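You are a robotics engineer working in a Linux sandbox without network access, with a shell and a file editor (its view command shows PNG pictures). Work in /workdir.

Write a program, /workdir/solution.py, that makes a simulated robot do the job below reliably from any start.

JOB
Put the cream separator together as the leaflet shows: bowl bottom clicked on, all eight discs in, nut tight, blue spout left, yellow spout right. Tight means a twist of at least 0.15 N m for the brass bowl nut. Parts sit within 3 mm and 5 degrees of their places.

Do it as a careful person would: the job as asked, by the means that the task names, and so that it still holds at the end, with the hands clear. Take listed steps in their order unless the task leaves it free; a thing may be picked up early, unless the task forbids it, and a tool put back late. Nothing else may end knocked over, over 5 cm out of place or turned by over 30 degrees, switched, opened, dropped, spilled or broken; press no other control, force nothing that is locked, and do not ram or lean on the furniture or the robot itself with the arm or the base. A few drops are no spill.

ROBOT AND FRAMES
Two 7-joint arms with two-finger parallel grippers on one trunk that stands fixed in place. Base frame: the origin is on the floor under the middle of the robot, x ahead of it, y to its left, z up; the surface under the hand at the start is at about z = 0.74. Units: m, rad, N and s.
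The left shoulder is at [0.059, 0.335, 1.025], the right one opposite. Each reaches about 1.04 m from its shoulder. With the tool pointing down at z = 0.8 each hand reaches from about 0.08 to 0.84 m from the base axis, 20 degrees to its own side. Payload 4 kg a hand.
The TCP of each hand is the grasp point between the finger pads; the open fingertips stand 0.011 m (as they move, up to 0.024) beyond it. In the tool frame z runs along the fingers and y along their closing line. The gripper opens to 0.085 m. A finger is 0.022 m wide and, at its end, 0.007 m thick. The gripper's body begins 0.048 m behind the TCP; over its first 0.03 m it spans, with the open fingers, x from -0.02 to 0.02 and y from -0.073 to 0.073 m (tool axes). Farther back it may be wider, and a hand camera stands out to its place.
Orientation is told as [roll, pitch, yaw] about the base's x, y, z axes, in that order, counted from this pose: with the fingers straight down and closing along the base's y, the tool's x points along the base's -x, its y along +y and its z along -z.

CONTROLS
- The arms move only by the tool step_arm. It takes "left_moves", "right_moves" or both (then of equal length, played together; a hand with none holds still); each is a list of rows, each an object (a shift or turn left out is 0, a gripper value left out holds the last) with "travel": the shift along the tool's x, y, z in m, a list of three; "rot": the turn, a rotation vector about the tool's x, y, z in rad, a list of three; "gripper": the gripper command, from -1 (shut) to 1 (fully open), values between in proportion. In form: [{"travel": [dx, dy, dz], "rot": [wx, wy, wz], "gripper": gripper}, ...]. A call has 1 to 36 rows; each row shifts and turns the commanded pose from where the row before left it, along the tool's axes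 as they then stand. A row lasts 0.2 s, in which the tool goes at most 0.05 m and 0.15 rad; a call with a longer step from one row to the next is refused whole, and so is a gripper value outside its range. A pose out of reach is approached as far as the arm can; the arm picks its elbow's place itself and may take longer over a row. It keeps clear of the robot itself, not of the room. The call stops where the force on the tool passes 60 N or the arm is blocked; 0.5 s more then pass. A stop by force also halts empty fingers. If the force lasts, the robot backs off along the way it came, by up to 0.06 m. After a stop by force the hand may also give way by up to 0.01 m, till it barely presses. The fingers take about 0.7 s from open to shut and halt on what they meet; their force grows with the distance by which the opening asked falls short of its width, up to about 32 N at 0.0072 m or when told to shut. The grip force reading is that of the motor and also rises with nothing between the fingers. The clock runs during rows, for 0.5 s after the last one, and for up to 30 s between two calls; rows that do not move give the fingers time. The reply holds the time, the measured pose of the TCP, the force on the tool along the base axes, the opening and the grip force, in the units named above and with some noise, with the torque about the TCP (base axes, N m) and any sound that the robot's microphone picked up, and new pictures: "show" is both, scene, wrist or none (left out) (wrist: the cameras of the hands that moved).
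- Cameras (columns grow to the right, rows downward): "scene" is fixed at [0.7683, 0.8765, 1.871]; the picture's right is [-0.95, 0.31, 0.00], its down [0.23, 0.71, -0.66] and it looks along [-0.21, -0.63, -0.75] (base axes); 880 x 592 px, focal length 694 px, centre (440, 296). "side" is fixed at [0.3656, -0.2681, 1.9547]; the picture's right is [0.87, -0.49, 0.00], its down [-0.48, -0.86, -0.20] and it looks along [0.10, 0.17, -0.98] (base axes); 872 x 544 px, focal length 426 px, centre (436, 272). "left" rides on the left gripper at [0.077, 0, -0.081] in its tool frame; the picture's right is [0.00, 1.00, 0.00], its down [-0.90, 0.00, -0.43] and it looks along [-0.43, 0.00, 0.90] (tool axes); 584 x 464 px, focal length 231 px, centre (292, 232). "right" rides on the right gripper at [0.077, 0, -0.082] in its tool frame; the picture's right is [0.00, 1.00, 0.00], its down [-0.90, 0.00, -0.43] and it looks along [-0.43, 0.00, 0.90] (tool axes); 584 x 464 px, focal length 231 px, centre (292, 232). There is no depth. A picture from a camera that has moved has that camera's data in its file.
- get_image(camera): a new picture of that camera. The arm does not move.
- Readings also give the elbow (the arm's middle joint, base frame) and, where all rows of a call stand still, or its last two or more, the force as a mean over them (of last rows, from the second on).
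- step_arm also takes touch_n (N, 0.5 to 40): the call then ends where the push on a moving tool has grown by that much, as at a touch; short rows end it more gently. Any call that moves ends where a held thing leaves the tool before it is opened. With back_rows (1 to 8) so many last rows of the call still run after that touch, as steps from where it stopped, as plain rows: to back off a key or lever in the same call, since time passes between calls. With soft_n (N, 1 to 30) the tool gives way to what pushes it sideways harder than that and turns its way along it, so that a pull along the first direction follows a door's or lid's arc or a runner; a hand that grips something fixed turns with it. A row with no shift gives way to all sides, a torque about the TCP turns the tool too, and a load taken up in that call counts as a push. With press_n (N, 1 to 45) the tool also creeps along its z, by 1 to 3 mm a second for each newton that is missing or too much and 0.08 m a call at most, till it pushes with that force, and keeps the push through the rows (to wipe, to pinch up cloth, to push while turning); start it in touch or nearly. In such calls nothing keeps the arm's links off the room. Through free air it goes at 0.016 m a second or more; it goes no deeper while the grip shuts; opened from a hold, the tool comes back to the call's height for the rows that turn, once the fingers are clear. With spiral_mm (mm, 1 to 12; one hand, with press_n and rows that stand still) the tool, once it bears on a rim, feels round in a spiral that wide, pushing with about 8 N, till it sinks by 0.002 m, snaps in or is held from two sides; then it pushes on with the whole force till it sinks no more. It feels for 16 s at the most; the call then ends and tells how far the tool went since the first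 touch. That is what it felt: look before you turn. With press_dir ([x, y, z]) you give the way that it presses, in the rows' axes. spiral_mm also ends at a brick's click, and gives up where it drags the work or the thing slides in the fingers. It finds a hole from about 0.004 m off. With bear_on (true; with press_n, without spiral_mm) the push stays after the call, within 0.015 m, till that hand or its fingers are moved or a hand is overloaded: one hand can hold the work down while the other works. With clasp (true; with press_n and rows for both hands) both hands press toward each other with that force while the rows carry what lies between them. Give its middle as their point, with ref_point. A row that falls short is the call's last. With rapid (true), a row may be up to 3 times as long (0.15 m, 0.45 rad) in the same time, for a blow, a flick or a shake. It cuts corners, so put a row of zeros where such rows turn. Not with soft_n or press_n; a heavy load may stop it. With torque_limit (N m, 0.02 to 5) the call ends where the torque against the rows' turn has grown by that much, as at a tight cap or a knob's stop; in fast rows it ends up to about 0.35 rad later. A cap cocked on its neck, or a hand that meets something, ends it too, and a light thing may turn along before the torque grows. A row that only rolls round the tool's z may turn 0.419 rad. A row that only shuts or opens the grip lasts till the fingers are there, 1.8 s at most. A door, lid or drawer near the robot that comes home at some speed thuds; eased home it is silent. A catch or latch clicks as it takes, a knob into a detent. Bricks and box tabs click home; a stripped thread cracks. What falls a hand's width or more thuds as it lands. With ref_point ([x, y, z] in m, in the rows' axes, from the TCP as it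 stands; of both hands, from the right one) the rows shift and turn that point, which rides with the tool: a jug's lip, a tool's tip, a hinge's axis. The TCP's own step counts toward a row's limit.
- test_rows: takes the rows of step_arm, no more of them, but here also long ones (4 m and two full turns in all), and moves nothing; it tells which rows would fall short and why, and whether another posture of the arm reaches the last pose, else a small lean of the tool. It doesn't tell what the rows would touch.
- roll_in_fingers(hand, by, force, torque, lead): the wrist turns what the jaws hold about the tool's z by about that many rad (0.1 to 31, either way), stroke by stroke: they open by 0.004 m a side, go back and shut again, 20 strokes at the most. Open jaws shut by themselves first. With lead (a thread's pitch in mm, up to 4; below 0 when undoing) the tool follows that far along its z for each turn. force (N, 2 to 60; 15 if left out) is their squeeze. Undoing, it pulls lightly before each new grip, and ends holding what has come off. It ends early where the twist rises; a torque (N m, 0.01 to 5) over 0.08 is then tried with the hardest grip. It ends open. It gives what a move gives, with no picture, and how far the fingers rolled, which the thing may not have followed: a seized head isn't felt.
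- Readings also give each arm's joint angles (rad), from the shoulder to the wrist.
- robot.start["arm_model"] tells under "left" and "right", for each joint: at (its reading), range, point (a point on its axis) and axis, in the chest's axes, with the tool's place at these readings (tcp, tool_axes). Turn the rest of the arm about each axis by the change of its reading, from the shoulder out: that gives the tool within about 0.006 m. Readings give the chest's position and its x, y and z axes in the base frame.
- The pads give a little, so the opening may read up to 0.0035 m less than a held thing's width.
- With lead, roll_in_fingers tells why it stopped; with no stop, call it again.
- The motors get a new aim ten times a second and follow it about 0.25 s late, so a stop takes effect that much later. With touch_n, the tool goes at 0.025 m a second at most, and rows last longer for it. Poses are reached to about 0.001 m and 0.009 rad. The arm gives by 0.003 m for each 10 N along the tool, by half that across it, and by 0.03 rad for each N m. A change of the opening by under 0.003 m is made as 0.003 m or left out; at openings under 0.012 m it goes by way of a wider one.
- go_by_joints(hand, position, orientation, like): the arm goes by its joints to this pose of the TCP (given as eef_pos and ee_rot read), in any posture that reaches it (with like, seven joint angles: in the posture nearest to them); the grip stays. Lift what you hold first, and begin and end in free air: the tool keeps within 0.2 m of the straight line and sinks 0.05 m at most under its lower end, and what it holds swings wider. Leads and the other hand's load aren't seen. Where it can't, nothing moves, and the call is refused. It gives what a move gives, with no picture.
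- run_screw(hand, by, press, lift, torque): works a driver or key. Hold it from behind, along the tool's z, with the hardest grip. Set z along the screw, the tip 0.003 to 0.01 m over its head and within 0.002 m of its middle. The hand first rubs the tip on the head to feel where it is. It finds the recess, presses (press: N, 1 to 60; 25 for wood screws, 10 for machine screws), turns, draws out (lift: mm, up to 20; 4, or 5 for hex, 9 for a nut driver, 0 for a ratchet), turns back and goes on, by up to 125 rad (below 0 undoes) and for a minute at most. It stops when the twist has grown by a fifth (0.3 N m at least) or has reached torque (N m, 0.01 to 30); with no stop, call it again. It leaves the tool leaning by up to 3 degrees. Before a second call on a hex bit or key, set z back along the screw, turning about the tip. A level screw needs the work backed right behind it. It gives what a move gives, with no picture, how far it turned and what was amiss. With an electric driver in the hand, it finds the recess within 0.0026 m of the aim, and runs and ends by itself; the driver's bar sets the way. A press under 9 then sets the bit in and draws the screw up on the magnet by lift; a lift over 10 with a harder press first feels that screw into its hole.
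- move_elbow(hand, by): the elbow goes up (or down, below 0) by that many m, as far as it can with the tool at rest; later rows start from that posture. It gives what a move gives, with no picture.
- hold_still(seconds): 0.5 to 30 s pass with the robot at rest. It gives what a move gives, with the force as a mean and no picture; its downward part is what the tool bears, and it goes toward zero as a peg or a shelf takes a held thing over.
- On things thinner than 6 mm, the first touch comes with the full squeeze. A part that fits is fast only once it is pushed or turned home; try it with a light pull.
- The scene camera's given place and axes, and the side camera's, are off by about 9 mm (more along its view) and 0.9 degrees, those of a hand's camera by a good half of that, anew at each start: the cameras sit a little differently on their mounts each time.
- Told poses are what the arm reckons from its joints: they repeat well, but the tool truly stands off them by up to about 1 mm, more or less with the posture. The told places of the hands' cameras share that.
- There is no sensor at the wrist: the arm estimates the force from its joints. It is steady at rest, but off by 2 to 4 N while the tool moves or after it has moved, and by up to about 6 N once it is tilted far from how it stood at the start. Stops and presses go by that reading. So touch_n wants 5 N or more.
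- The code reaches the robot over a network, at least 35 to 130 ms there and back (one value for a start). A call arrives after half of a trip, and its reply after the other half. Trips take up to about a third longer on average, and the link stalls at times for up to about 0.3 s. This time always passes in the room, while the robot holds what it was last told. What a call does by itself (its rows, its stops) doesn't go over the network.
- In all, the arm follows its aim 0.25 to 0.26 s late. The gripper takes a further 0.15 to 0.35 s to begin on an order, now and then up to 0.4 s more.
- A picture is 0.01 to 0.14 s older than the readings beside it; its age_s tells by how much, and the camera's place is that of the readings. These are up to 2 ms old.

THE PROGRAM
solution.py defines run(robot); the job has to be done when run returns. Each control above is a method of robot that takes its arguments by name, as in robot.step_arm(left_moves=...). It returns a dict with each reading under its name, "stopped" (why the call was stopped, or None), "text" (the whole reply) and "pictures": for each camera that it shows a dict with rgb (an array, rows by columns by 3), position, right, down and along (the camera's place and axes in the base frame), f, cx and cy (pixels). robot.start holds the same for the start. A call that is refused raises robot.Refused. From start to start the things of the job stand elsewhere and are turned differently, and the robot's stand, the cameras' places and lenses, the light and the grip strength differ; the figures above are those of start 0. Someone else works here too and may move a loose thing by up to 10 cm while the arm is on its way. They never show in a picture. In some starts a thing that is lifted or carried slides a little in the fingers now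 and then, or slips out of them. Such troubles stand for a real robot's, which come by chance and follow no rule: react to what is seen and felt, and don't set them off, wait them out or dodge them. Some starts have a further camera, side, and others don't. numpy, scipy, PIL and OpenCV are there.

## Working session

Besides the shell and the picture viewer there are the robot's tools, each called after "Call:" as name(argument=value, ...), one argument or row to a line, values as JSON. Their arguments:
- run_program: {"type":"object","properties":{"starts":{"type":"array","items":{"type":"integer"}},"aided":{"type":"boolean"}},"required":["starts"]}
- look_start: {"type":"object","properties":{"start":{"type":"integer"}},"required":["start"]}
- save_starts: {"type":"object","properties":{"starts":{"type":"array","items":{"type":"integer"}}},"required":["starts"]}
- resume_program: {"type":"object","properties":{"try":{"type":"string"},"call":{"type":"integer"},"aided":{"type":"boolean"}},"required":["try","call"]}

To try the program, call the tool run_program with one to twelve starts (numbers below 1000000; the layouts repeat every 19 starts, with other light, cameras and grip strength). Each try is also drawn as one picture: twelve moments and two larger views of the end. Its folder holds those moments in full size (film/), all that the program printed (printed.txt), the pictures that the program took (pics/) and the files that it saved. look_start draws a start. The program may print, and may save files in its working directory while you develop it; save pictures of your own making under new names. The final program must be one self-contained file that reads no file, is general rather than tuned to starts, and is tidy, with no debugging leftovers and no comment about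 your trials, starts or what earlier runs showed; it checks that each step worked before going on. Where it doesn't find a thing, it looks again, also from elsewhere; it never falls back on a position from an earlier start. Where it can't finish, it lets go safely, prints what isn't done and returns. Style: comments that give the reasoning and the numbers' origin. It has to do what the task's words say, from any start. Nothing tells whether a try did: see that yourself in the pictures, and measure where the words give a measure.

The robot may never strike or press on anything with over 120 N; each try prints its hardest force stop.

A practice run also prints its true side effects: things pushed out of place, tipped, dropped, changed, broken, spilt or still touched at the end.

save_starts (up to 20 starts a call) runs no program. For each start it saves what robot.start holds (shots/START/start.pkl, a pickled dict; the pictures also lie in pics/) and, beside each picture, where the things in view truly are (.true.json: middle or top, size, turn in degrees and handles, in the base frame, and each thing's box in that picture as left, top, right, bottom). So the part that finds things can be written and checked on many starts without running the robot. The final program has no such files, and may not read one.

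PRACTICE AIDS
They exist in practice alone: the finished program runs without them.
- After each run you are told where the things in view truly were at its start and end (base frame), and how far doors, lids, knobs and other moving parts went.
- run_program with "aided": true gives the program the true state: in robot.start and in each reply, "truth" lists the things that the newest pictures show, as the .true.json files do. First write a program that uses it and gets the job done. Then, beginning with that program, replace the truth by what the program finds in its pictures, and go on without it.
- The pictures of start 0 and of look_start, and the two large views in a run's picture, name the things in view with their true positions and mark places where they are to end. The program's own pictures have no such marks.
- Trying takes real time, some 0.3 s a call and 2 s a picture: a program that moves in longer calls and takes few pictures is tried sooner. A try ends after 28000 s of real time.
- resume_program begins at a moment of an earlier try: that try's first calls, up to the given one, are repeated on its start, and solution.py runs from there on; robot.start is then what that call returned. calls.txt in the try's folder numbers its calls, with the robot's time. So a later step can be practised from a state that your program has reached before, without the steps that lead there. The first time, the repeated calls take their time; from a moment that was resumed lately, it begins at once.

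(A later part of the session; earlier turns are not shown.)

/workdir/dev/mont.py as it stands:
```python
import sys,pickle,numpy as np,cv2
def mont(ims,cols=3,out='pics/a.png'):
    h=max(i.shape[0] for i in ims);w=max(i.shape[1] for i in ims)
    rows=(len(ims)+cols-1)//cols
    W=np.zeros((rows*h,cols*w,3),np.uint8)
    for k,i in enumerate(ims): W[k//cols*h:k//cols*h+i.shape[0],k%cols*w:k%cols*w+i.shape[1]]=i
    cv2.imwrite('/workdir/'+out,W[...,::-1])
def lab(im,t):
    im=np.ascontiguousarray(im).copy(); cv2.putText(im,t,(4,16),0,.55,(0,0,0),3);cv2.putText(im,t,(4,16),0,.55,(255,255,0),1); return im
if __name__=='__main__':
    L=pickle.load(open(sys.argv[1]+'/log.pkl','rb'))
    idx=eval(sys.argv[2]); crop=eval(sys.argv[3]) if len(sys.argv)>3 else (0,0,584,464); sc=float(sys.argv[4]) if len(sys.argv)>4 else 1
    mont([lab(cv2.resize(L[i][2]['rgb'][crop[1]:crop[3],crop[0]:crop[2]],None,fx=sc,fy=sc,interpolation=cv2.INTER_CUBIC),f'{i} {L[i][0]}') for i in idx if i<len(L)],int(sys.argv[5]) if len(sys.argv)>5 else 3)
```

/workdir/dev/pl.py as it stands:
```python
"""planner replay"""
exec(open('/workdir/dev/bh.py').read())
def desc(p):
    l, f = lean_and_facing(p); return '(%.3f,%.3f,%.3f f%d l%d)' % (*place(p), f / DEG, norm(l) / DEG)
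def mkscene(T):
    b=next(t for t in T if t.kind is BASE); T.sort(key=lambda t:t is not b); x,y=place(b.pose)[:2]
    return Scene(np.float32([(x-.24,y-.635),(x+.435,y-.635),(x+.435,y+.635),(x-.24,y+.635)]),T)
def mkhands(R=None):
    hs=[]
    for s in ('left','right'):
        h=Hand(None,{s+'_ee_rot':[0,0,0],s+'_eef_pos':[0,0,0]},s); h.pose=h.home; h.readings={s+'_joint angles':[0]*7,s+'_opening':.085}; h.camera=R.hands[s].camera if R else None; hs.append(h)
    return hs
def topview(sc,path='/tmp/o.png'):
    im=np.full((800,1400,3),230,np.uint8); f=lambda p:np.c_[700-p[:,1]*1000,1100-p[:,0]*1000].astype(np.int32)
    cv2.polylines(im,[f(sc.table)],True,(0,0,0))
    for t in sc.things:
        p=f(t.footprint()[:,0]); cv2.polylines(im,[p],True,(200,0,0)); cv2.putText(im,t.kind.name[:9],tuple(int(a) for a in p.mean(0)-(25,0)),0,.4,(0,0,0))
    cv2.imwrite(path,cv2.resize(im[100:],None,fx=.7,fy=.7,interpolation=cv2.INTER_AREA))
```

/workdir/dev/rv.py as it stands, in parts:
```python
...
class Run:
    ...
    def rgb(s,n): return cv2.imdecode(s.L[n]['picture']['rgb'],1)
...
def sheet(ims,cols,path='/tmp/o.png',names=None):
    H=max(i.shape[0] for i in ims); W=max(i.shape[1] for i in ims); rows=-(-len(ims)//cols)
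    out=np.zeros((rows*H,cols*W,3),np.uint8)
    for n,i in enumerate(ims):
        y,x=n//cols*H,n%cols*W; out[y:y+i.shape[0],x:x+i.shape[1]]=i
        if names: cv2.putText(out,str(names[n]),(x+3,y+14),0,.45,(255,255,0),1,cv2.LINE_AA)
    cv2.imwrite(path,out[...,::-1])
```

```bash
cd /workdir; for d in runs/02[6-9]* runs/030*; do if grep -q SIGHT $d/dev.txt; then echo == $(basename $d); grep -E "SIGHT|turned op|spouts" $d/dev.txt | cut -d' ' -f2- | sed 's/  */ /g; s/\[ /\[/g; s/SIGHT//; s/v[0-9]* |/|/' | cut -c1-150; fi; done; cd dev; python - <<'E'
from rv import *
R=Run('030*109'); sheet([R.rgb(n) for n in (177,178,179,180)],2,names=[177,178,179,180])
E
```

```text
== 028_start79
!! spouts: the blue spout's pipe isn't seen
!! spouts: the blue spout's pipe isn't seen
!! spouts: the blue spout's pipe isn't seen
!! spouts: the blue spout's pipe isn't seen
!! spouts: the blue spout's pipe isn't seen
!! spouts: the blue spout's pipe isn't seen
!! spouts: the blue spout's pipe isn't seen
!! spouts: the blue spout's pipe isn't seen
!! spouts: the blue spout's pipe isn't seen
!! spouts: the blue spout's pipe isn't seen
  blue turned -1.5 [-0.4 -1.1] | amber [-0.2 0.9] blue [-1.2 0.4] y-92 float [-1.2 0.9] tank [-0.2 -0.1] yell [0.3 0.4] y-89
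  yell turned 1.3 [-0.4 0.6] | amber [-0.2 0.9] blue [-1.2 0.4] y-92 float [-1.2 0.9] tank [-0.2 -0.1] yell [0.3 0.4] y-89
!! spouts: the blue spout's pipe isn't seen
!! spouts: the blue spout's pipe isn't seen
!! spouts: the blue spout's pipe isn't seen
!! spouts: the blue spout's pipe isn't seen
!! spouts: the blue spout's pipe isn't seen
  blue turned -2.5 [-0.5 -0.5] | amber [-0.2 0.9] blue [-1.2 0.4] y-92 float [-1.2 0.9] tank [-0.2 -0.1] yell [0.3 0.4] y-89
!! spouts: the blue spout's pipe isn't seen
!! spouts: the blue spout's pipe isn't seen
!! spouts: the blue spout's pipe isn't seen
!! The separator is put together. The disc may not sit well. The spouts may not sit well.
== 028_start82
  blue turned 3.7 [-0.3 -0.5] | amber [0.9 -0.8] blue [1.3 -1.2] y-87 float [0.9 0.2] tank [0.9 0.2] yell [1.9 -0.3] y-90
  blue turned 3.7 [0.3 -0.9] | amber [0.9 -0.8] blue [1.3 -1.2] y-87 float [0.9 0.2] tank [0.9 0.2] yell [1.9 -0.3] y-90
 turned op 16.8 [0.2 -2.5 7.9] [4.3 1.1 1.8]
  yell turned -1.5 [-0.9 -0.8] | amber [0.9 -0.8] blue [0.4 -1.3] y-91 float [0.9 0.2] tank [-0.1 0.2] yell [1.3 -0.3] y-93
 turned op 16.8 [0.6 1.7 -0.4] [-2.9 1.4 1. ]
  blue turned 0.0 [0.6 -1.5] | amber [1.9 -0.8] blue [0.4 -1.3] y-91 float [1.9 -0.8] tank [1.9 -1.8] yell [0.4 -1.3] y-91
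  yell turned 0.0 [0.2 -2.2] | amber [1.9 -0.8] blue [0.4 -1.3] y-91 float [1.9 -0.8] tank [1.9 -1.8] yell [0.4 -1.3] y-91
  blue turned 0.0 [0.3 -1.6] | amber [1.9 -0.8] blue [0.4 -1.3] y-91 float [1.9 -0.8] tank [1.9 -1.8] yell [0.4 -1.3] y-91
  yell turned 7.0 [0.1 -2.3] | amber [1.9 -0.8] blue [0.4 -1.3] y-91 float [1.9 -0.8] tank [1.9 -1.8] yell [0.4 -1.3] y-91
  blue turned 0.0 [-0. -0.8] | amber [1.9 -0.8] blue [0.4 -1.3] y-91 float [1.9 -0.8] tank [1.9 -1.8] yell [0.4 -1.3] y-91
 turned op 16.8 [-1.5 -3.3 5.3] [5.4 -2.8 7.6]
  yell turned 7.0 [0.7 -2.3] | amber [0.9 -1.8] blue [0.9 -2.3] y-90 float [1.9 -0.8] tank [0.9 -1.8] yell [-0.1 -1.3] y-90
 turned op 16.8 [0. 1.3 0.1] [-2.8 2.2 0.5]
  blue turned -1.0 [-1. -1.5] | amber [-0.1 -1.8] blue [-0.6 -2.3] y-91 float [0.9 -1.8] tank [-0.1 -2.8] yell [0.3 -1.5] y-97
  yell turned 1.0 [-0.1 -2.9] | amber [-0.1 -1.8] blue [-0.6 -2.3] y-91 float [0.9 -1.8] tank [-0.1 -2.8] yell [0.3 -1.5] y-97
  blue turned 0.0 [-1.2 -1.5] | amber [-0.1 -1.8] blue [-0.6 -2.3] y-91 float [0.9 -1.8] tank [-0.1 -2.8] yell [0.3 -1.5] y-97
  yell turned -7.0 [-0.6 -2.8] | amber [-0.1 -1.8] blue [-0.6 -2.3] y-91 float [0.9 -1.8] tank [-0.1 -2.8] yell [0.3 -1.5] y-97
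  blue turned 0.0 [-1.2 -0.9] | amber [-0.1 -1.8] blue [-0.6 -2.3] y-91 float [0.9 -1.8] tank [-0.1 -2.8] yell [0.3 -1.5] y-97
 turned op 16.8 [0.6 -2. 5.8] [7.2 -1.8 4.1]
  yell turned -7.0 [-0.8 -2.8] | amber [-0.1 -1.8] blue [-0.6 -1.3] y-91 float [-0.1 -1.8] tank [-0.1 -2.8] yell [-0.2 -1.4] y-96
 turned op 16.8 [-0.9 2.5 -0.1] [-4.1 2.8 -0.1]
  blue turned -1.0 [-1.4 -1.3] | amber [-1.1 -1.8] blue [-0.1 -2.3] y-90 float [-0.1 -1.8] tank [-1.1 -2.8] yell [-0.1 -1.3] y-90
  yell turned -0.0 [-0.9 -3.1] | amber [-1.1 -1.8] blue [-0.1 -2.3] y-90 float [-0.1 -1.8] tank [-1.1 -2.8] yell [-0.1 -1.3] y-90
  blue turned -6.0 [-1.9 -1.5] | amber [-1.1 -1.8] blue [-0.1 -2.3] y-90 float [-0.1 -1.8] tank [-1.1 -2.8] yell [-0.1 -1.3] y-90
  blue turned -7.0 [-1.5 -1.1] | amber [-1.1 -1.8] blue [-0.1 -2.3] y-90 float [-0.1 -1.8] tank [-1.1 -2.8] yell [-0.1 -1.3] y-90
 turned op 16.8 [0.6 -1.8 4.5] [3.8 0.4 3.1]
  yell turned 6.0 [-0.3 -2.9] | amber [-0.1 -2.8] blue [-0.2 -2.1] y-84 float [0.9 -1.8] tank [-0.1 -2.8] yell [-0.4 -1.5] y-83
 turned op 16.8 [1.9 1.6 0.7] [-3.6 2.9 2.5]
  blue turned 0.0 [-0.7 -1.4] | amber [-0.1 -2.8] blue [-0.2 -2.1] y-84 float [0.9 -2.8] tank [-0.1 -3.8] yell [0.9 -1.3] y-90
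  yell turned 0.0 [0. -3.4] | amber [-0.1 -2.8] blue [-0.2 -2.1] y-84 float [0.9 -2.8] tank [-0.1 -3.8] yell [0.9 -1.3] y-90
  blue turned 7.0 [-0.7 -1.5] | amber [-0.1 -2.8] blue [-0.2 -2.1] y-84 float [0.9 -2.8] tank [-0.1 -3.8] yell [0.9 -1.3] y-90
  blue turned 7.0 [-0.3 -1.7] | amber [-0.1 -2.8] blue [-0.2 -2.1] y-84 float [0.9 -2.8] tank [-0.1 -3.8] yell [0.9 -1.3] y-90
 turned op 16.8 [-1. -3.3 2.9] [0.3 1.1 5.5]
  yell turned -5.0 [0.6 -3.6] | amber [0.9 -2.8] blue [0.9 -2.3] y-90 float [0.9 -2.8] tank [-0.1 -3.8] yell [1.8 -1.4] y-96
 turned op 16.8 [-0.6 1.9 3.8] [-5.8 4.6 -0.1]
  blue turned 0.0 [-0.3 -1.3] | amber [-0.1 -2.8] blue [0.9 -2.3] y-90 float [0.9 -1.8] tank [-0.1 -3.8] yell [0.9 -1.3] y-90
  yell turned 0.0 [-0.1 -3.2] | amber [-0.1 -2.8] blue [0.9 -2.3] y-90 float [0.9 -1.8] tank [-0.1 -3.8] yell [0.9 -1.3] y-90
== 028_start85
  blue turned -0.7 [1.1 0.4] | amber [0.2 0. ] blue [-0.3 0.5] y-91 float [0.2 1. ] tank [0.2 0. ] yell [0.2 1.5] y-90
  yell turned 0.8 [-0.7 0.5] | amber [0.2 0. ] blue [-0.3 0.5] y-91 float [0.2 1. ] tank [0.2 0. ] yell [0.2 1.5] y-90
  blue turned -1.7 [0.9 0.1] | amber [0.2 0. ] blue [-0.3 0.5] y-91 float [0.2 1. ] tank [0.2 0. ] yell [0.2 1.5] y-90
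  yell turned 8.8 [-1. 0.4] | amber [0.2 0. ] blue [-0.3 0.5] y-91 float [0.2 1. ] tank [0.2 0. ] yell [0.2 1.5] y-90
  blue turned -0.7 [1. 0.6] | amber [0.2 0. ] blue [-0.3 0.5] y-91 float [0.2 1. ] tank [0.2 0. ] yell [0.2 1.5] y-90
 turned op 16.6 [0.7 -0.3 -1.1] [0.3 -1.6 -2.2]
  yell turned 8.8 [-0.9 1. ] | amber [0.2 1. ] blue [-0.3 0.5] y-91 float [0.2 1. ] tank [0.2 0. ] yell [-0.3 1.5] y-89
 turned op 16.6 [0.3 1.6 -2.7] [-0.3 -0.8 1.1]
  blue turned -1.0 [1. 0.5] | amber [0.2 0. ] blue [-0.3 0.5] y-91 float [0.2 0. ] tank [0.2 -1. ] yell [0. 1.3] y-98
  yell turned 0.0 [-0.3 -0.1] | amber [0.2 0. ] blue [-0.3 0.5] y-91 float [0.2 0. ] tank [0.2 -1. ] yell [0. 1.3] y-98
  blue turned -1.0 [0.7 0. ] | amber [0.2 0. ] blue [-0.3 0.5] y-91 float [0.2 0. ] tank [0.2 -1. ] yell [0. 1.3] y-98
  yell turned -8.0 [-0.4 -0.1] | amber [0.2 0. ] blue [-0.3 0.5] y-91 float [0.2 0. ] tank [0.2 -1. ] yell [0. 1.3] y-98
  blue turned -1.0 [0.6 0.2] | amber [0.2 0. ] blue [-0.3 0.5] y-91 float [0.2 0. ] tank [0.2 -1. ] yell [0. 1.3] y-98
 turned op 16.6 [1.5 -1.7 -2.2] [-1. -1.9 -2. ]
  yell turned -7.0 [-0.7 -0.3] | amber [-0.8 0. ] blue [-0.3 0.5] y-91 float [-0.8 0. ] tank [-0.8 -1. ] yell [-0.5 1.3] y-97
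 turned op 16.6 [-2.4 1.6 -2.5] [1.5 -1.7 -1. ]
  blue turned 0.0 [1.2 -0.4] | amber [0.2 -1. ] blue [0.2 0.5] y-90 float [1.2 -1. ] tank [0.2 -1. ] yell [0.6 0.5] y-93
  yell turned -2.0 [-0.3 -0.8] | amber [0.2 -1. ] blue [0.2 0.5] y-90 float [1.2 -1. ] tank [0.2 -1. ] yell [0.6 0.5] y-93
  blue turned -6.0 [1. -0.4] | amber [0.2 -1. ] blue [0.2 0.5] y-90 float [1.2 -1. ] tank [0.2 -1. ] yell [0.6 0.5] y-93
  blue turned -5.0 [0.8 -0.2] | amber [0.2 -1. ] blue [0.2 0.5] y-90 float [1.2 -1. ] tank [0.2 -1. ] yell [0.6 0.5] y-93
 turned op 16.6 [1.5 -1.3 -0.3] [2. -2.1 -3.1]
  yell turned 3.0 [-0.1 -1. ] | amber [0.2 -1. ] blue [0.1 0.7] y-84 float [0.2 -1. ] tank [-0.8 -1. ] yell [0.7 0.5] y-87
 turned op 16.6 [0. 1.1 -0.1] [-0.1 -1.4 0.6]
  blue turned -1.0 [0.9 -0.1] | amber [-0.8 -1. ] blue [-0.4 0.6] y-85 float [0.2 -1. ] tank [-0.8 -1. ] yell [0.2 0.5] y-90
  yell turned 0.0 [-0.1 -0.7] | amber [-0.8 -1. ] blue [-0.4 0.6] y-85 float [0.2 -1. ] tank [-0.8 -1. ] yell [0.2 0.5] y-90
  blue turned 5.0 [0.3 -0.1] | amber [-0.8 -1. ] blue [-0.4 0.6] y-85 float [0.2 -1. ] tank [-0.8 -1. ] yell [0.2 0.5] y-90
!! spouts: the blue spout's pipe isn't seen
  blue turned 6.0 [0.2 -0.5] | amber [-0.8 -1. ] blue [-0.4 0.6] y-85 float [0.2 -1. ] tank [-0.8 -1. ] yell [0.2 0.5] y-90
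  blue turned 5.0 [0.8 -0.5] | amber [-0.8 -1. ] blue [-0.4 0.6] y-85 float [0.2 -1. ] tank [-0.8 -1. ] yell [0.2 0.5] y-90
 turned op 16.6 [-2.5 -2.8 -1.2] [1.2 -3.4 3. ]
  yell turned -5.0 [0.2 -0.5] | amber [0.2 0. ] blue [0.2 0.5] y-90 float [0.2 0. ] tank [-0.8 -1. ] yell [0.6 0.4] y-95
 turned op 16.6 [-3.2 1.7 -1.2] [-2. -3.2 -3.2]
  blue turned 0.0 [1. -0.9] | amber [-0.8 0. ] blue [0.2 -0.5] y-90 float [0.2 0. ] tank [-1.8 -1. ] yell [0.2 0.5] y-90
  yell turned 0.0 [-0. -0.6] | amber [-0.8 0. ] blue [0.2 -0.5] y-90 float [0.2 0. ] tank [-1.8 -1. ] yell [0.2 0.5] y-90
== 028_start86
  blue turned 0.7 [1.5 -0.5] | amber [1.1 0.5] blue [1.5 0. ] y-89 float [0.1 -0.5] tank [1.1 0.5] yell [1.1 0. ] y-90
  yell turned 0.4 [1.2 -0.6] | amber [1.1 0.5] blue [1.5 0. ] y-89 float [0.1 -0.5] tank [1.1 0.5] yell [1.1 0. ] y-90
  blue turned 0.7 [1.5 -0.9] | amber [1.1 0.5] blue [1.5 0. ] y-89 float [0.1 -0.5] tank [1.1 0.5] yell [1.1 0. ] y-90
  yell turned 8.4 [1.3 -0.5] | amber [1.1 0.5] blue [1.5 0. ] y-89 float [0.1 -0.5] tank [1.1 0.5] yell [1.1 0. ] y-90
  blue turned 0.7 [1.3 -0.6] | amber [1.1 0.5] blue [1.5 0. ] y-89 float [0.1 -0.5] tank [1.1 0.5] yell [1.1 0. ] y-90
 turned op 16.8 [-1.3 -1.2 4. ] [4.5 -3.7 6.2]
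  yell turned 7.4 [0.7 -0.1] | amber [0.1 0.5] blue [1.1 0. ] y-90 float [0.1 0.5] tank [0.1 0.5] yell [1.5 -0. ] y-91
 turned op 16.8 [0.3 0.9 -1.3] [1.7 -0.1 -2.6]
  blue turned -1.0 [0.5 -1. ] | amber [-0.9 -0.5] blue [-0.4 0. ] y-91 float [-0.9 -0.5] tank [-0.9 -1.5] yell [-0.1 -0.1] y-96
  yell turned 2.0 [0.1 -1. ] | amber [-0.9 -0.5] blue [-0.4 0. ] y-91 float [-0.9 -0.5] tank [-0.9 -1.5] yell [-0.1 -0.1] y-96
  blue turned 0.0 [-0.2 -1.1] | amber [-0.9 -0.5] blue [-0.4 0. ] y-91 float [-0.9 -0.5] tank [-0.9 -1.5] yell [-0.1 -0.1] y-96
  yell turned -6.0 [-0.3 -1. ] | amber [-0.9 -0.5] blue [-0.4 0. ] y-91 float [-0.9 -0.5] tank [-0.9 -1.5] yell [-0.1 -0.1] y-96
  blue turned -1.0 [0.3 -0.6] | amber [-0.9 -0.5] blue [-0.4 0. ] y-91 float [-0.9 -0.5] tank [-0.9 -1.5] yell [-0.1 -0.1] y-96
 turned op 16.8 [-3. -0.7 1.8] [3.8 -1.9 4.6]
  yell turned -5.0 [1. -1.7] | amber [0.1 -1.5] blue [0.1 -1. ] y-90 float [-0.9 -0.5] tank [-0.9 -2.5] yell [0.5 -0.1] y-95
 turned op 16.8 [-0.8 0.8 0.1] [-3.4 -1.1 0. ]
  blue turned 0.0 [0.1 -1.4] | amber [0.1 -0.5] blue [-0.4 -1. ] y-91 float [0.1 0.5] tank [0.1 0.5] yell [-0.4 -1. ] y-89
  yell turned 1.0 [0.7 -1.7] | amber [0.1 -0.5] blue [-0.4 -1. ] y-91 float [0.1 0.5] tank [0.1 0.5] yell [-0.4 -1. ] y-89
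  blue turned -6.0 [-0. -1.4] | amber [0.1 -0.5] blue [-0.4 -1. ] y-91 float [0.1 0.5] tank [0.1 0.5] yell [-0.4 -1. ] y-89
  blue turned -6.0 [0.1 -1.6] | amber [0.1 -0.5] blue [-0.4 -1. ] y-91 float [0.1 0.5] tank [0.1 0.5] yell [-0.4 -1. ] y-89
 turned op 16.8 [-2.3 -1.4 1.2] [1.8 -3. 6.9]
  yell turned 4.0 [0.7 -1.7] | amber [1.1 -1.5] blue [-0.1 -0.8] y-84 float [1.1 -1.5] tank [0.1 0.5] yell [0.1 -1.1] y-86
 turned op 16.8 [-2.3 -0.5 0. ] [0.6 0.2 -0.6]
  blue turned 0.0 [-0. -1.7] | amber [-0.9 -1.5] blue [-0.1 -0.8] y-84 float [0.1 -1.5] tank [-2.9 -1.5] yell [0.6 -1. ] y-89
  yell turned 1.0 [0.7 -1.6] | amber [-0.9 -1.5] blue [-0.1 -0.8] y-84 float [0.1 -1.5] tank [-2.9 -1.5] yell [0.6 -1. ] y-89
  blue turned 7.0 [0.1 -1.4] | amber [-0.9 -1.5] blue [-0.1 -0.8] y-84 float [0.1 -1.5] tank [-2.9 -1.5] yell [0.6 -1. ] y-89
  blue turned 7.0 [0.6 -1.4] | amber [-0.9 -1.5] blue [-0.1 -0.8] y-84 float [0.1 -1.5] tank [-2.9 -1.5] yell [0.6 -1. ] y-89
 turned op 16.8 [-2.5 -0.7 3.3] [5.5 -2.1 8. ]
  yell turned -5.0 [0.1 -1.2] | amber [-0.9 -0.5] blue [-0.4 -1. ] y-91 float [-0.9 -0.5] tank [-2.9 -0.5] yell [0.5 -0.1] y-95
 turned op 16.8 [-0.9 -0.8 -0.6] [1.4 -0.8 -1.9]
  blue turned -1.0 [0.9 -1.3] | amber [-0.9 -0.5] blue [0.1 -1. ] y-90 float [-0.9 -0.5] tank [-2.9 -0.5] yell [0.1 0. ] y-90
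  yell turned 0.0 [0.4 -1.3] | amber [-0.9 -0.5] blue [0.1 -1. ] y-90 float [-0.9 -0.5] tank [-2.9 -0.5] yell [0.1 0. ] y-90
== 028_start87
  blue turned -2.3 [1.9 -0.3] | amber [2.1 -1.2] blue [1.7 0.3] y-93 float [2.1 -0.2] tank [1.1 -0.2] yell [2.5 0. ] y-97
  yell turned -6.1 [2.1 -0.7] | amber [2.1 -1.2] blue [1.7 0.3] y-93 float [2.1 -0.2] tank [1.1 -0.2] yell [2.5 0. ] y-97
!! spouts: the blue spout's pipe isn't seen
  blue turned -3.3 [1.7 -0.1] | amber [2.1 -1.2] blue [1.7 0.3] y-93 float [2.1 -0.2] tank [1.1 -0.2] yell [2.5 0. ] y-97
  blue turned -3.3 [1.5 0. ] | amber [2.1 -1.2] blue [1.7 0.3] y-93 float [2.1 -0.2] tank [1.1 -0.2] yell [2.5 0. ] y-97
 turned op 16.8 [2.8 2.6 0.8] [1.7 1. 0.1]
  yell turned -4.1 [2.2 -1.8] | amber [1.1 -1.2] blue [1.1 0.3] y-90 float [1.1 -0.2] tank [0.1 -0.2] yell [2. -0.8] y-94
 turned op 16.8 [0.3 0.7 0.9] [-2.1 1. 1.9]
  blue turned 1.0 [1.1 -0.2] | amber [0.1 -0.2] blue [1.1 -0.7] y-90 float [0.1 0.8] tank [-0.9 -0.2] yell [1.6 0.2] y-89
  yell turned 0.0 [1.9 -1.3] | amber [0.1 -0.2] blue [1.1 -0.7] y-90 float [0.1 0.8] tank [-0.9 -0.2] yell [1.6 0.2] y-89
  blue turned 0.0 [1.8 -0.5] | amber [0.1 -0.2] blue [1.1 -0.7] y-90 float [0.1 0.8] tank [-0.9 -0.2] yell [1.6 0.2] y-89
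  yell turned 8.0 [1.7 -1.5] | amber [0.1 -0.2] blue [1.1 -0.7] y-90 float [0.1 0.8] tank [-0.9 -0.2] yell [1.6 0.2] y-89
  blue turned 1.0 [1.1 -0.5] | amber [0.1 -0.2] blue [1.1 -0.7] y-90 float [0.1 0.8] tank [-0.9 -0.2] yell [1.6 0.2] y-89
 turned op 16.8 [3.8 1.8 0.7] [1.8 -0.9 0.2]
  yell turned 8.0 [1.4 -0.8] | amber [0.1 0.8] blue [1.1 0.3] y-90 float [0.1 1.8] tank [-0.9 0.8] yell [1.1 0.3] y-90
 turned op 16.8 [0.7 0.9 -1.6] [0. -0.3 2.3]
  blue turned 1.0 [1.1 -0.2] | amber [1.1 0.8] blue [1.1 0.3] y-90 float [1.1 0.8] tank [0.1 0.8] yell [1.5 0. ] y-97
  yell turned 1.0 [1.7 -0.9] | amber [1.1 0.8] blue [1.1 0.3] y-90 float [1.1 0.8] tank [0.1 0.8] yell [1.5 0. ] y-97
  blue turned 1.0 [1.7 -0.1] | amber [1.1 0.8] blue [1.1 0.3] y-90 float [1.1 0.8] tank [0.1 0.8] yell [1.5 0. ] y-97
  yell turned -7.0 [1.3 -0.9] | amber [1.1 0.8] blue [1.1 0.3] y-90 float [1.1 0.8] tank [0.1 0.8] yell [1.5 0. ] y-97
  blue turned 1.0 [1.5 0.4] | amber [1.1 0.8] blue [1.1 0.3] y-90 float [1.1 0.8] tank [0.1 0.8] yell [1.5 0. ] y-97
 turned op 16.8 [3.7 0.9 1.7] [3. 0.2 0.2]
  yell turned -8.0 [0.9 -0.2] | amber [1.1 0.8] blue [1.1 0.3] y-90 float [0.1 0.8] tank [0.1 -0.2] yell [1.9 1. ] y-98
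 turned op 16.8 [1.1 -0.3 -0.7] [-1.5 2. 1.8]
  blue turned 1.0 [1.3 0.1] | amber [0.1 -1.2] blue [1.1 0.3] y-90 float [-0.9 -0.2] tank [-0.9 -1.2] yell [1.1 0.3] y-90
  yell turned 0.0 [1.2 -1.2] | amber [0.1 -1.2] blue [1.1 0.3] y-90 float [-0.9 -0.2] tank [-0.9 -1.2] yell [1.1 0.3] y-90
  blue turned -5.0 [1.6 -0.2] | amber [0.1 -1.2] blue [1.1 0.3] y-90 float [-0.9 -0.2] tank [-0.9 -1.2] yell [1.1 0.3] y-90
  blue turned -5.0 [1.5 0.1] | amber [0.1 -1.2] blue [1.1 0.3] y-90 float [-0.9 -0.2] tank [-0.9 -1.2] yell [1.1 0.3] y-90
 turned op 16.8 [6. 0.5 1.6] [4.4 0.4 2. ]
  yell turned 6.0 [1.3 -1.4] | amber [0.1 -1.2] blue [2. 0.4] y-84 float [0.1 -0.2] tank [0.1 -1.2] yell [2.2 0.1] y-84
 turned op 16.8 [2.7 -1.4 -0.5] [0.8 1.1 1.4]
  blue turned 1.0 [2.2 0.1] | amber [0.1 -0.2] blue [2. 0.4] y-84 float [0.1 -0.2] tank [-0.9 -1.2] yell [2.1 0.3] y-90
  yell turned 0.0 [1.5 -1.7] | amber [0.1 -0.2] blue [2. 0.4] y-84 float [0.1 -0.2] tank [-0.9 -1.2] yell [2.1 0.3] y-90
  blue turned 7.0 [2.2 -0.1] | amber [0.1 -0.2] blue [2. 0.4] y-84 float [0.1 -0.2] tank [-0.9 -1.2] yell [2.1 0.3] y-90
  blue turned 7.0 [2.2 -0.1] | amber [0.1 -0.2] blue [2. 0.4] y-84 float [0.1 -0.2] tank [-0.9 -1.2] yell [2.1 0.3] y-90
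 turned op 16.8 [2.1 2.2 0. ] [0.6 2.7 -3.4]
  yell turned -7.0 [2.3 -1.6] | amber [1.1 -0.2] blue [2.1 0.3] y-90 float [0.1 -0.2] tank [0.1 -1.2] yell [2.5 0. ] y-97
 turned op 16.8 [0.9 0.6 -1.6] [-1.9 4. 2.4]
  blue turned 1.0 [2.5 -0.1] | amber [1.1 -1.2] blue [2.1 -0.7] y-90 float [0.1 -0.2] tank [0.1 -1.2] yell [2.1 0.3] y-90
  yell turned 0.0 [2.4 -1.4] | amber [1.1 -1.2] blue [2.1 -0.7] y-90 float [0.1 -0.2] tank [0.1 -1.2] yell [2.1 0.3] y-90
== 030_start106
  blue turned 0.6 [-2. -0.5] | amber [-0.9 -1.8] blue [-2.9 -2.3] y-90 float [-0.9 -1.8] tank [0.1 -0.8] yell [-1.5 -1.3] y-93
  yell turned -2.2 [-1.9 -1.2] | amber [-0.9 -1.8] blue [-2.9 -2.3] y-90 float [-0.9 -1.8] tank [0.1 -0.8] yell [-1.5 -1.3] y-93
== 030_start108
  blue turned -3.7 [-2.4 -1.3] | amber [-0.3 0.4] blue [-0.7 -0. ] y-95 float [-0.3 -0.6] tank [-1.3 0.4] yell [-0.3 -0.1] y-90
  blue turned -3.7 [-2.5 -1.5] | amber [-0.3 0.4] blue [-0.7 -0. ] y-95 float [-0.3 -0.6] tank [-1.3 0.4] yell [-0.3 -0.1] y-90
 turned op 16.8 [0.2 0.9 -0.4] [2.3 -0.2 -4.3]
  yell turned 4.0 [-0.3 -0.9] | amber [-1.3 0.4] blue [-1.3 -0.1] y-90 float [-1.3 -0.6] tank [-2.3 1.4] yell [-1.2 0.8] y-86
 turned op 16.8 [-1.9 2.7 1.2] [-4.4 -0.3 -3.8]
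  blue turned 0.0 [-3.2 -1.1] | amber [-1.3 1.4] blue [-1.3 -0.1] y-90 float [-2.3 0.4] tank [-2.3 1.4] yell [-1.3 0.9] y-90
  yell turned 1.0 [-0.1 -0.3] | amber [-1.3 1.4] blue [-1.3 -0.1] y-90 float [-2.3 0.4] tank [-2.3 1.4] yell [-1.3 0.9] y-90
== 030_start109
  blue turned 3.1 [1.4 -0.1] | amber [-0.6 -0.5] blue [1.9 0. ] y-87 float [0.4 -1.5] tank [-0.6 -0.5] yell [0.4 -0. ] y-90
  blue turned 3.1 [1.1 -0.6] | amber [-0.6 -0.5] blue [1.9 0. ] y-87 float [0.4 -1.5] tank [-0.6 -0.5] yell [0.4 -0. ] y-90
 turned op 16.8 [2.4 0.4 2.8] [-0.1 4. -1.1]
  yell turned -1.7 [0.7 -0.8] | amber [0.4 -0.5] blue [1.9 -0. ] y-89 float [1.4 -1.5] tank [0.4 -0.5] yell [1.4 -0. ] y-92
 turned op 16.8 [-0.8 0.6 2.4] [-5.1 -1.2 -2.8]
  blue turned -1.0 [0.5 -0.3] | amber [6.4 1.5] blue [0.4 -1. ] y-90 float [4.4 0.5] tank [-4.6 -4.5] yell [0.4 -0. ] y-90
  yell turned 0.0 [1.1 -1. ] | amber [6.4 1.5] blue [0.4 -1. ] y-90 float [4.4 0.5] tank [-4.6 -4.5] yell [0.4 -0. ] y-90
== 030_start112
  blue turned 1.2 [2.1 -0.6] | amber [0.6 1. ] blue [2.5 -0.5] y-88 float [0.6 1. ] tank [1.6 1. ] yell [2. -0.5] y-91
  yell turned -1.0 [1.7 -0.8] | amber [0.6 1. ] blue [2.5 -0.5] y-88 float [0.6 1. ] tank [1.6 1. ] yell [2. -0.5] y-91
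== 030_start113
  blue turned 0.6 [1.6 0.2] | amber [0.7 1. ] blue [1.7 0.5] y-88 float [0.7 1. ] tank [-0.3 0. ] yell [1.7 1.5] y-90
  yell turned 0.1 [2.3 1. ] | amber [0.7 1. ] blue [1.7 0.5] y-88 float [0.7 1. ] tank [-0.3 0. ] yell [1.7 1.5] y-90
== 030_start115
  blue turned -1.4 [1. 0.9] | amber [0.4 0.2] blue [1.4 1.7] y-92 float [0.4 0.2] tank [0.4 -0.8] yell [0.9 1.7] y-89
  yell turned 1.5 [1.2 -0.4] | amber [0.4 0.2] blue [1.4 1.7] y-92 float [0.4 0.2] tank [0.4 -0.8] yell [0.9 1.7] y-89
== 030_start118
  blue turned 1.9 [-1.9 -0.1] | amber [-1. 0.6] blue [-1.5 0.1] y-89 float [0. -0.4] tank [-1. -0.4] yell [-1.5 1.1] y-91
  yell turned -0.8 [-1.2 0.5] | amber [-1. 0.6] blue [-1.5 0.1] y-89 float [0. -0.4] tank [-1. -0.4] yell [-1.5 1.1] y-91
```

View /tmp/o.png

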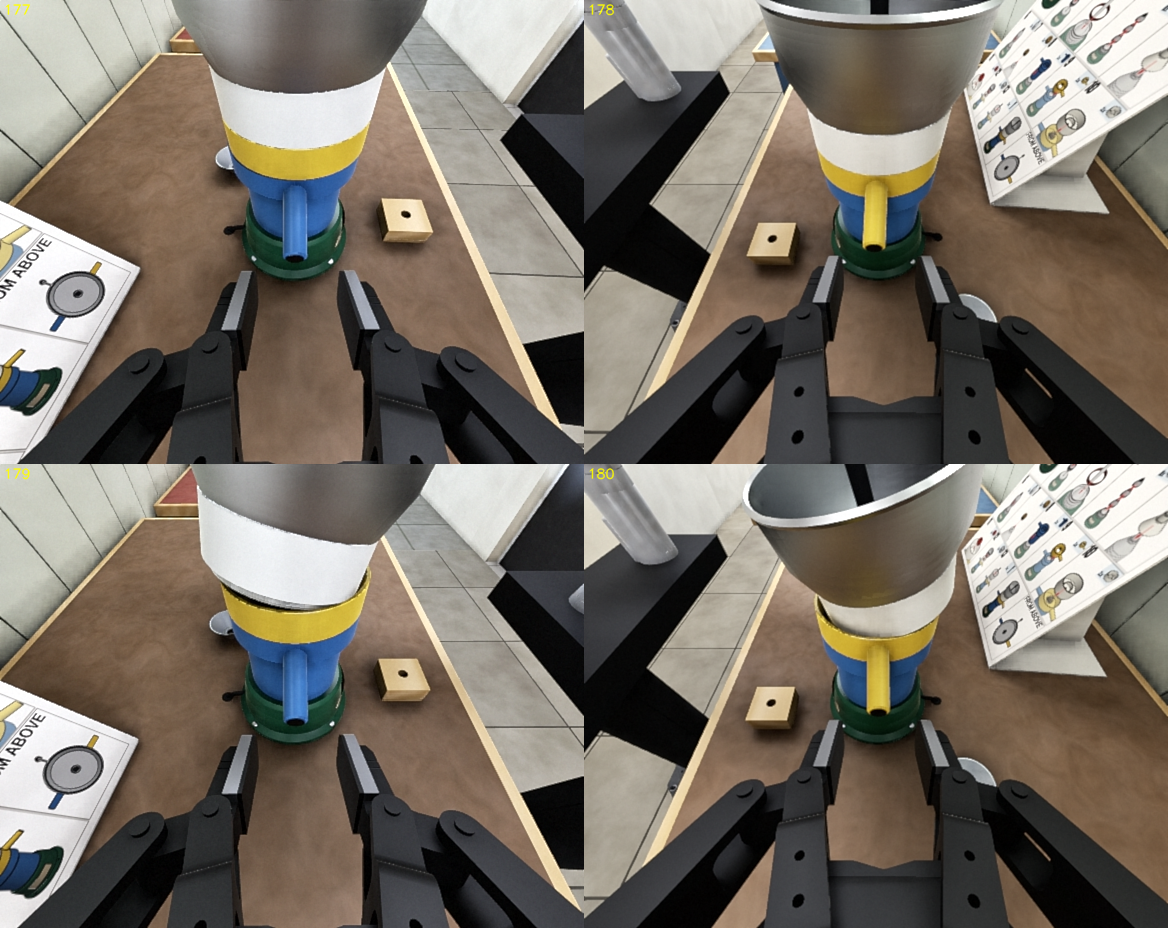

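```bash
cd /workdir; cat dev/off.py | head -30; python dev/off.py 030 2>&1 | tail -30 | cut -c1-200
```

```text
"""true offsets of the upper parts from the bowl's axis: off.py run..."""
exec(open('/workdir/dev/pl.py').read())
NM={'blue':BLUE,'yellow':YELLOW,'chamber':CHAMBER,'red float':FLOAT,'tank':TANK,'plug':PLUG,'hood':HOOD}
def tr_xy(r,kind):
    for t in r['truth']:
        k=next((k for n,k in NM.items() if n in t['name']),None)
        if k is kind and 'centre' in t:
            c=np.array(t['centre'][:2])
            if kind.span:
                a=t['yaw']*DEG+(np.pi if kind is BLUE else 0); c=c-.0275*np.array([np.cos(a),np.sin(a)])
            return c
def true_axis(R):
    b=next(place(t[1])[:2] for r in R.L for t in r['things'] if t[0]=='base')
    S={(t['name'],round(t['centre'][2],3)):t['centre'][:2] for r in R.L if any(x[0]=='hood' and x[2] for x in r['things']) or sum(x[2] for x in r['things'])>11 for t in r['truth'] if 'centre' in t and any(k in t['name'] for k in ('disc','ring','hood')) and norm(b-t['centre'][:2])<.005 and t['centre'][2]<.89}
    return np.mean(list(S.values()),0),len(S),np.std(list(S.values()),0)
if __name__=='__main__':
  for g in sys.argv[1:]:
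    for d in sorted(glob.glob('/workdir/runs/'+g)):
        try: R=Run(d.split('/')[-1]); ax,n,sd=true_axis(R)
        except Exception as e: continue
        if not n: continue
        s=''
        for k in (BLUE,YELLOW,CHAMBER,FLOAT,TANK,PLUG):
            seen=[tr_xy(r,k) for r in R.L if tr_xy(r,k) is not None and any(x[0]==k.name and x[2] for x in r['things'])]
            if seen: s+=' %s %s>%s'%(k.name[-7:].split()[0][:4],(seen[0]-ax)*1000,(seen[-1]-ax)*1000)
        print(d.split('/')[-1][4:],s.replace('  ',' '))
```

```bash
cd /workdir; ls; wc -l src/*.py; cat dev/build.sh; cat dev/wrap.py
```

```text
dev
pics
runs
shots
solution.py
src
start0
   125 src/1_geometry.py
   270 src/2_shapes.py
   213 src/3_vision.py
   206 src/4_search.py
   212 src/5_arms.py
   420 src/6_plans.py
   684 src/7_job.py
  2130 total
#!/bin/sh
# usage: build.sh [dev [extra.py]]
cd /workdir
cat src/[1-9]_*.py > solution.py
if [ "$1" = dev ]; then cat dev/wrap.py $2 >> solution.py; fi
python3 -m py_compile solution.py && rm -rf __pycache__


# ===== dev wrapper =====
import pickle, time, traceback, sys
np.set_printoptions(precision=1, suppress=True, linewidth=200)
_LOGF = open('dev.txt', 'w'); _T0 = time.time(); _V = []; _J = []
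def D(*a): print('[%d|%d]' % (_J[0].hands[0].readings.get('t', 0), time.time() - _T0), *a, file=_LOGF, flush=True)
def desc(p):
    l, f = lean_and_facing(p); return '(%.3f,%.3f,%.3f f%d l%d)' % (*place(p), f / DEG, norm(l) / DEG)
_NAMES = {'rubber ring': RING, 'top disc': TOP_DISC, 'separator disc': DISC, 'hood': HOOD, 'blue': BLUE, 'yellow': YELLOW, 'chamber': CHAMBER, 'red float': FLOAT, 'tank': TANK, 'nut': NUT, 'plug': PLUG, 'bottom': BOTTOM}
_TR = [[]]
def terr(th):
    best = None
    for t in _TR[0]:
        k = next((k for n, k in _NAMES.items() if n in t['name']), None)
        if k is th.kind and 'centre' in t:
            c = moved(th.pose, (th.kind.middle + [.0275 * (k.span > 0), 0, 0])[None])[0]; e = c - t['centre']
            if best is None or norm(e) < norm(best[0]): best = e, t
    return 'no truth' if best is None else 'err %s tilt %.1f/%s' % (best[0] / MM, tilt(th.pose) / DEG, best[1].get('tilt'))
def _dump(r):
    with open('views%02d.pkl' % ((len(_V) - 1) // 50), 'ab') as f: pickle.dump(r, f)
def look(self):
    r = self.robot.get_image(camera=self.side); _TR[0] = r.get('truth', []); p = r['pictures'][self.side]
    v = View(p, self); v.n = len(_V)
    _V.append(0); _dump(dict(side=self.side, picture=dict(p, rgb=cv2.imencode('.png', p['rgb'])[1]), st={k: x for k, x in self.readings.items() if k.startswith(self.side)}, truth=_TR[0], by=sys._getframe(1).f_code.co_name + '<' + sys._getframe(2).f_code.co_name,
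                   things=[(t.kind.name, t.pose.copy(), t.fitted, t is self.load) for t in (_J[0].scene.things if _J[0].scene else [])], mount=self.mount, camera=self.camera, brown=self.brown))
    return v
Hand.look = look
def hook(cls, name, after):
    f = getattr(cls, name)
    def g(self, *a, **k):
        r = f(self, *a, **k)
        try: after(self, r, *a, **k)
        except Exception as e: D('hook error', name, repr(e))
        return r
    setattr(cls, name, g)
_match = match; _M = [0]
def match(*a, **k):
    _M[0] = _match(*a, **k); _M[1:] = [a[0].pose.copy()]; return _M[0]
_settle = settle; _F = [0]
def settle(*a):
    _F[0] = _settle(*a); return _F[0]
def fitnow(th, v): return '%.2f v%d' % (_match(replace(th), [v], _J[0].scene.but(th)), v.n)
hook(Job, 'take_stock', lambda s, r, v: D('survey', [(place(h.mount) / MM, rotation_vector(h.mount) / DEG * 10) for h in s.hands], 'missing', [t.kind.name for t in s.missing], 'propped', [t.kind.name for t in s.scene.things if t.propped], 'base', place(s.scene.base.pose) / MM, 'n', len(s.scene.things)))
hook(Job, 'choose', lambda s, r, th, st, holder=None, to_seat=True: D('  NOWAY') if r is None else D('  held' if holder else th.kind.name.upper(), r.hand.side, 'c%.1f' % r.cost, desc(r.start), desc(r.end), 'TIGHT' * (s.scene.margin < .005), 'seat' if r.rest is None else 'STOP tilt %d>%d>%d' % (tilt(th.pose) / DEG, tilt(r.end @ inverse(r.grip.pose)) / DEG, tilt(r.rest) / DEG)))
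hook(Job, 'inspect', lambda s, r, h, th, like: D('  inspect v%d %.2f' % (len(_V) - 1, _F[0]), terr(th), 'PROPPED' * th.propped))
_ff = Job.seen_in_fingers
def ff(s, h, v):
    a = inverse(h.grip.pose); m = h.load.kind.middle[None]
    r = _ff(s, h, v); b = inverse(h.grip.pose)
    D('  fingers' if r else '  UNSEEN', fitnow(h.load, v), terr(h.load), 'op %.1f' % (h.opening / MM), 'chg', (moved(b, m) - moved(a, m))[0] / MM, '%.1f' % (norm(rotation_vector(b @ inverse(a))) / DEG))
    return r
Job.seen_in_fingers = ff
_fh = Job.find_separator
def fh(s, v, st):
    b = place(s.scene.base.pose).copy(); _fh(s, v, st); a = place(s.scene.base.pose); D('  host %.2f' % _M[0], 'moved', (a - b)[:2] / MM, 'at', a[:2] / MM)
Job.find_separator = fh
def off(h): return (place(h.load.pose) - place(_J[0].scene.seat(_J[0].to_do[0], 0))) / MM if h.load else ''
hook(Job, 'lower', lambda s, r, h, *a: D('  lower', 'TOUCH' if r else '', off(h), h.reading('wrist_force')))
hook(Hand, 'step', lambda h, r, *a, **k: 'spiral_mm' in k and D('  SPIRAL', off(h), r[:70]))
hook(Hand, 'unfold', lambda h, r: _J[0].scene and D('  UNFOLD', h.side, h.reading('joint angles')))
hook(Job, 'set_down', lambda s, r, *a: D('  set down'))
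Job.report = lambda s, th, seen, fit, views: D('  check%d %.2f v%d' % (len(views), fit, len(_V) - 1), 'off', (seen.middle - th.middle) / MM, 'axis', s.scene.offset(seen)[:2] / MM, 'tilt %.1f' % (tilt(seen.pose) / DEG), 'turn %d' % (wrap(heading(seen.pose) - heading(th.pose)) / DEG) * int(th.aimed), 'seat', terr(th))
hook(Job, 'search', lambda s, r: D('  FOUND', [(t.kind.name, t.middle / MM, round(tilt(t.pose) / DEG), t.propped) for t in s.scene.things[-1:]]))
hook(Job, 'nudge', lambda s, r, *a: D('  NUDGE'))
hook(Job, 'click', lambda s, r, *a: D('  click'))
def why(s, g):
    poses = s.path(g); poses = poses[np.unique(np.linspace(0, len(poses) - 1, 37).round().astype(int))]
    try: return s.robot.test_rows(**{s.side + '_moves': rows_between(poses)})['text'].replace('\n', ' ')[:170]
    except Exception as e: return repr(e)[:150]
hook(Hand, 'can_follow', lambda s, r, g: r or D('  CANNOT', s.side, desc(g[0]), desc(g[-1]), why(s, g)))
def noted(s, r, reply, aim=None):
    x = [l[:150] for l in reply['text'].split('\n') if l.startswith(('heard', 'fingers rolled')) or ('stopped' in l and 'as was asked' not in l and 'sank' not in l)]
    if x: D('    ', x)
hook(Hand, 'note', noted)
_print = print
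def print(*a, **k):
    _print(*a, **k)
    if 'file' not in k: D('!!', *a)
_glide = Hand.glide; _E = []
def glide(s, *g, **k):
    d = norm(place(g[-1]) - place(s.pose)); r = _glide(s, *g, **k); e = inverse(g[-1]) @ s.pose
    if not r: _E.append((d / MM, norm(place(e)) / MM, norm(rotation_vector(e)) / DEG))
    return r
Hand.glide = glide
_init = Job.__init__
def init(s, robot): _init(s, robot); _J.append(s)
Job.__init__ = init
_run = run
def run(robot):
    try: _run(robot)
    except BaseException: D(traceback.format_exc()); _print(traceback.format_exc()[-150:])
    finally:
        import resource; D('END peak MB', resource.getrusage(0).ru_maxrss // 1024, 'cpu %d' % time.process_time())
def uppers():
    b = place(_J[0].scene.base.pose)[:2]; out = []
    for t in _TR[0]:
        k = next((k for n, k in _NAMES.items() if n in t['name']), None)
        if k in (BLUE, YELLOW, CHAMBER, TANK, FLOAT, PLUG) and 'centre' in t:
            c = np.array(t['centre'][:2])
            if k.span: a = (t['yaw'] + 180 * (k is BLUE)) * DEG; c = c - .0275 * np.array([np.cos(a), np.sin(a)])
            out.append('%s %s%s' % (k.name[-5:] if not k.span else k.name[:4], (c - b) / MM, ' y%.0f' % t['yaw'] if k.span else ''))
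    return ' '.join(sorted(out))
hook(Job, 'sight', lambda s, r, h, st: D('  SIGHT', st.kind.name[:4], 'turned %.1f' % (r[1] / DEG), s.scene.offset(r[0])[:2] / MM, 'v%d' % (len(_V) - 1), '|', uppers()))
hook(Job, 'turn_spout', lambda s, r, h, st: D('  turned', 'op %.1f' % (h.opening / MM), h.reading('wrist_force'), h.reading('moment') * 10))
_hanging = hanging
def hanging(d, *a):
    r = _hanging(d, *a); D('  HANG', r is not None and 'low side %d' % (np.arctan2(*axis(r.pose)[1::-1]) / DEG), terr(d)); return r
hook(Scene, 'low_route', lambda s, r, h, g: r is None and g[2, 3] > h.pose[2, 3] + .08 and D('  NOLOW'))
hook(Job, 'stir', lambda s, r, d: D('  STIR', terr(d)))
```

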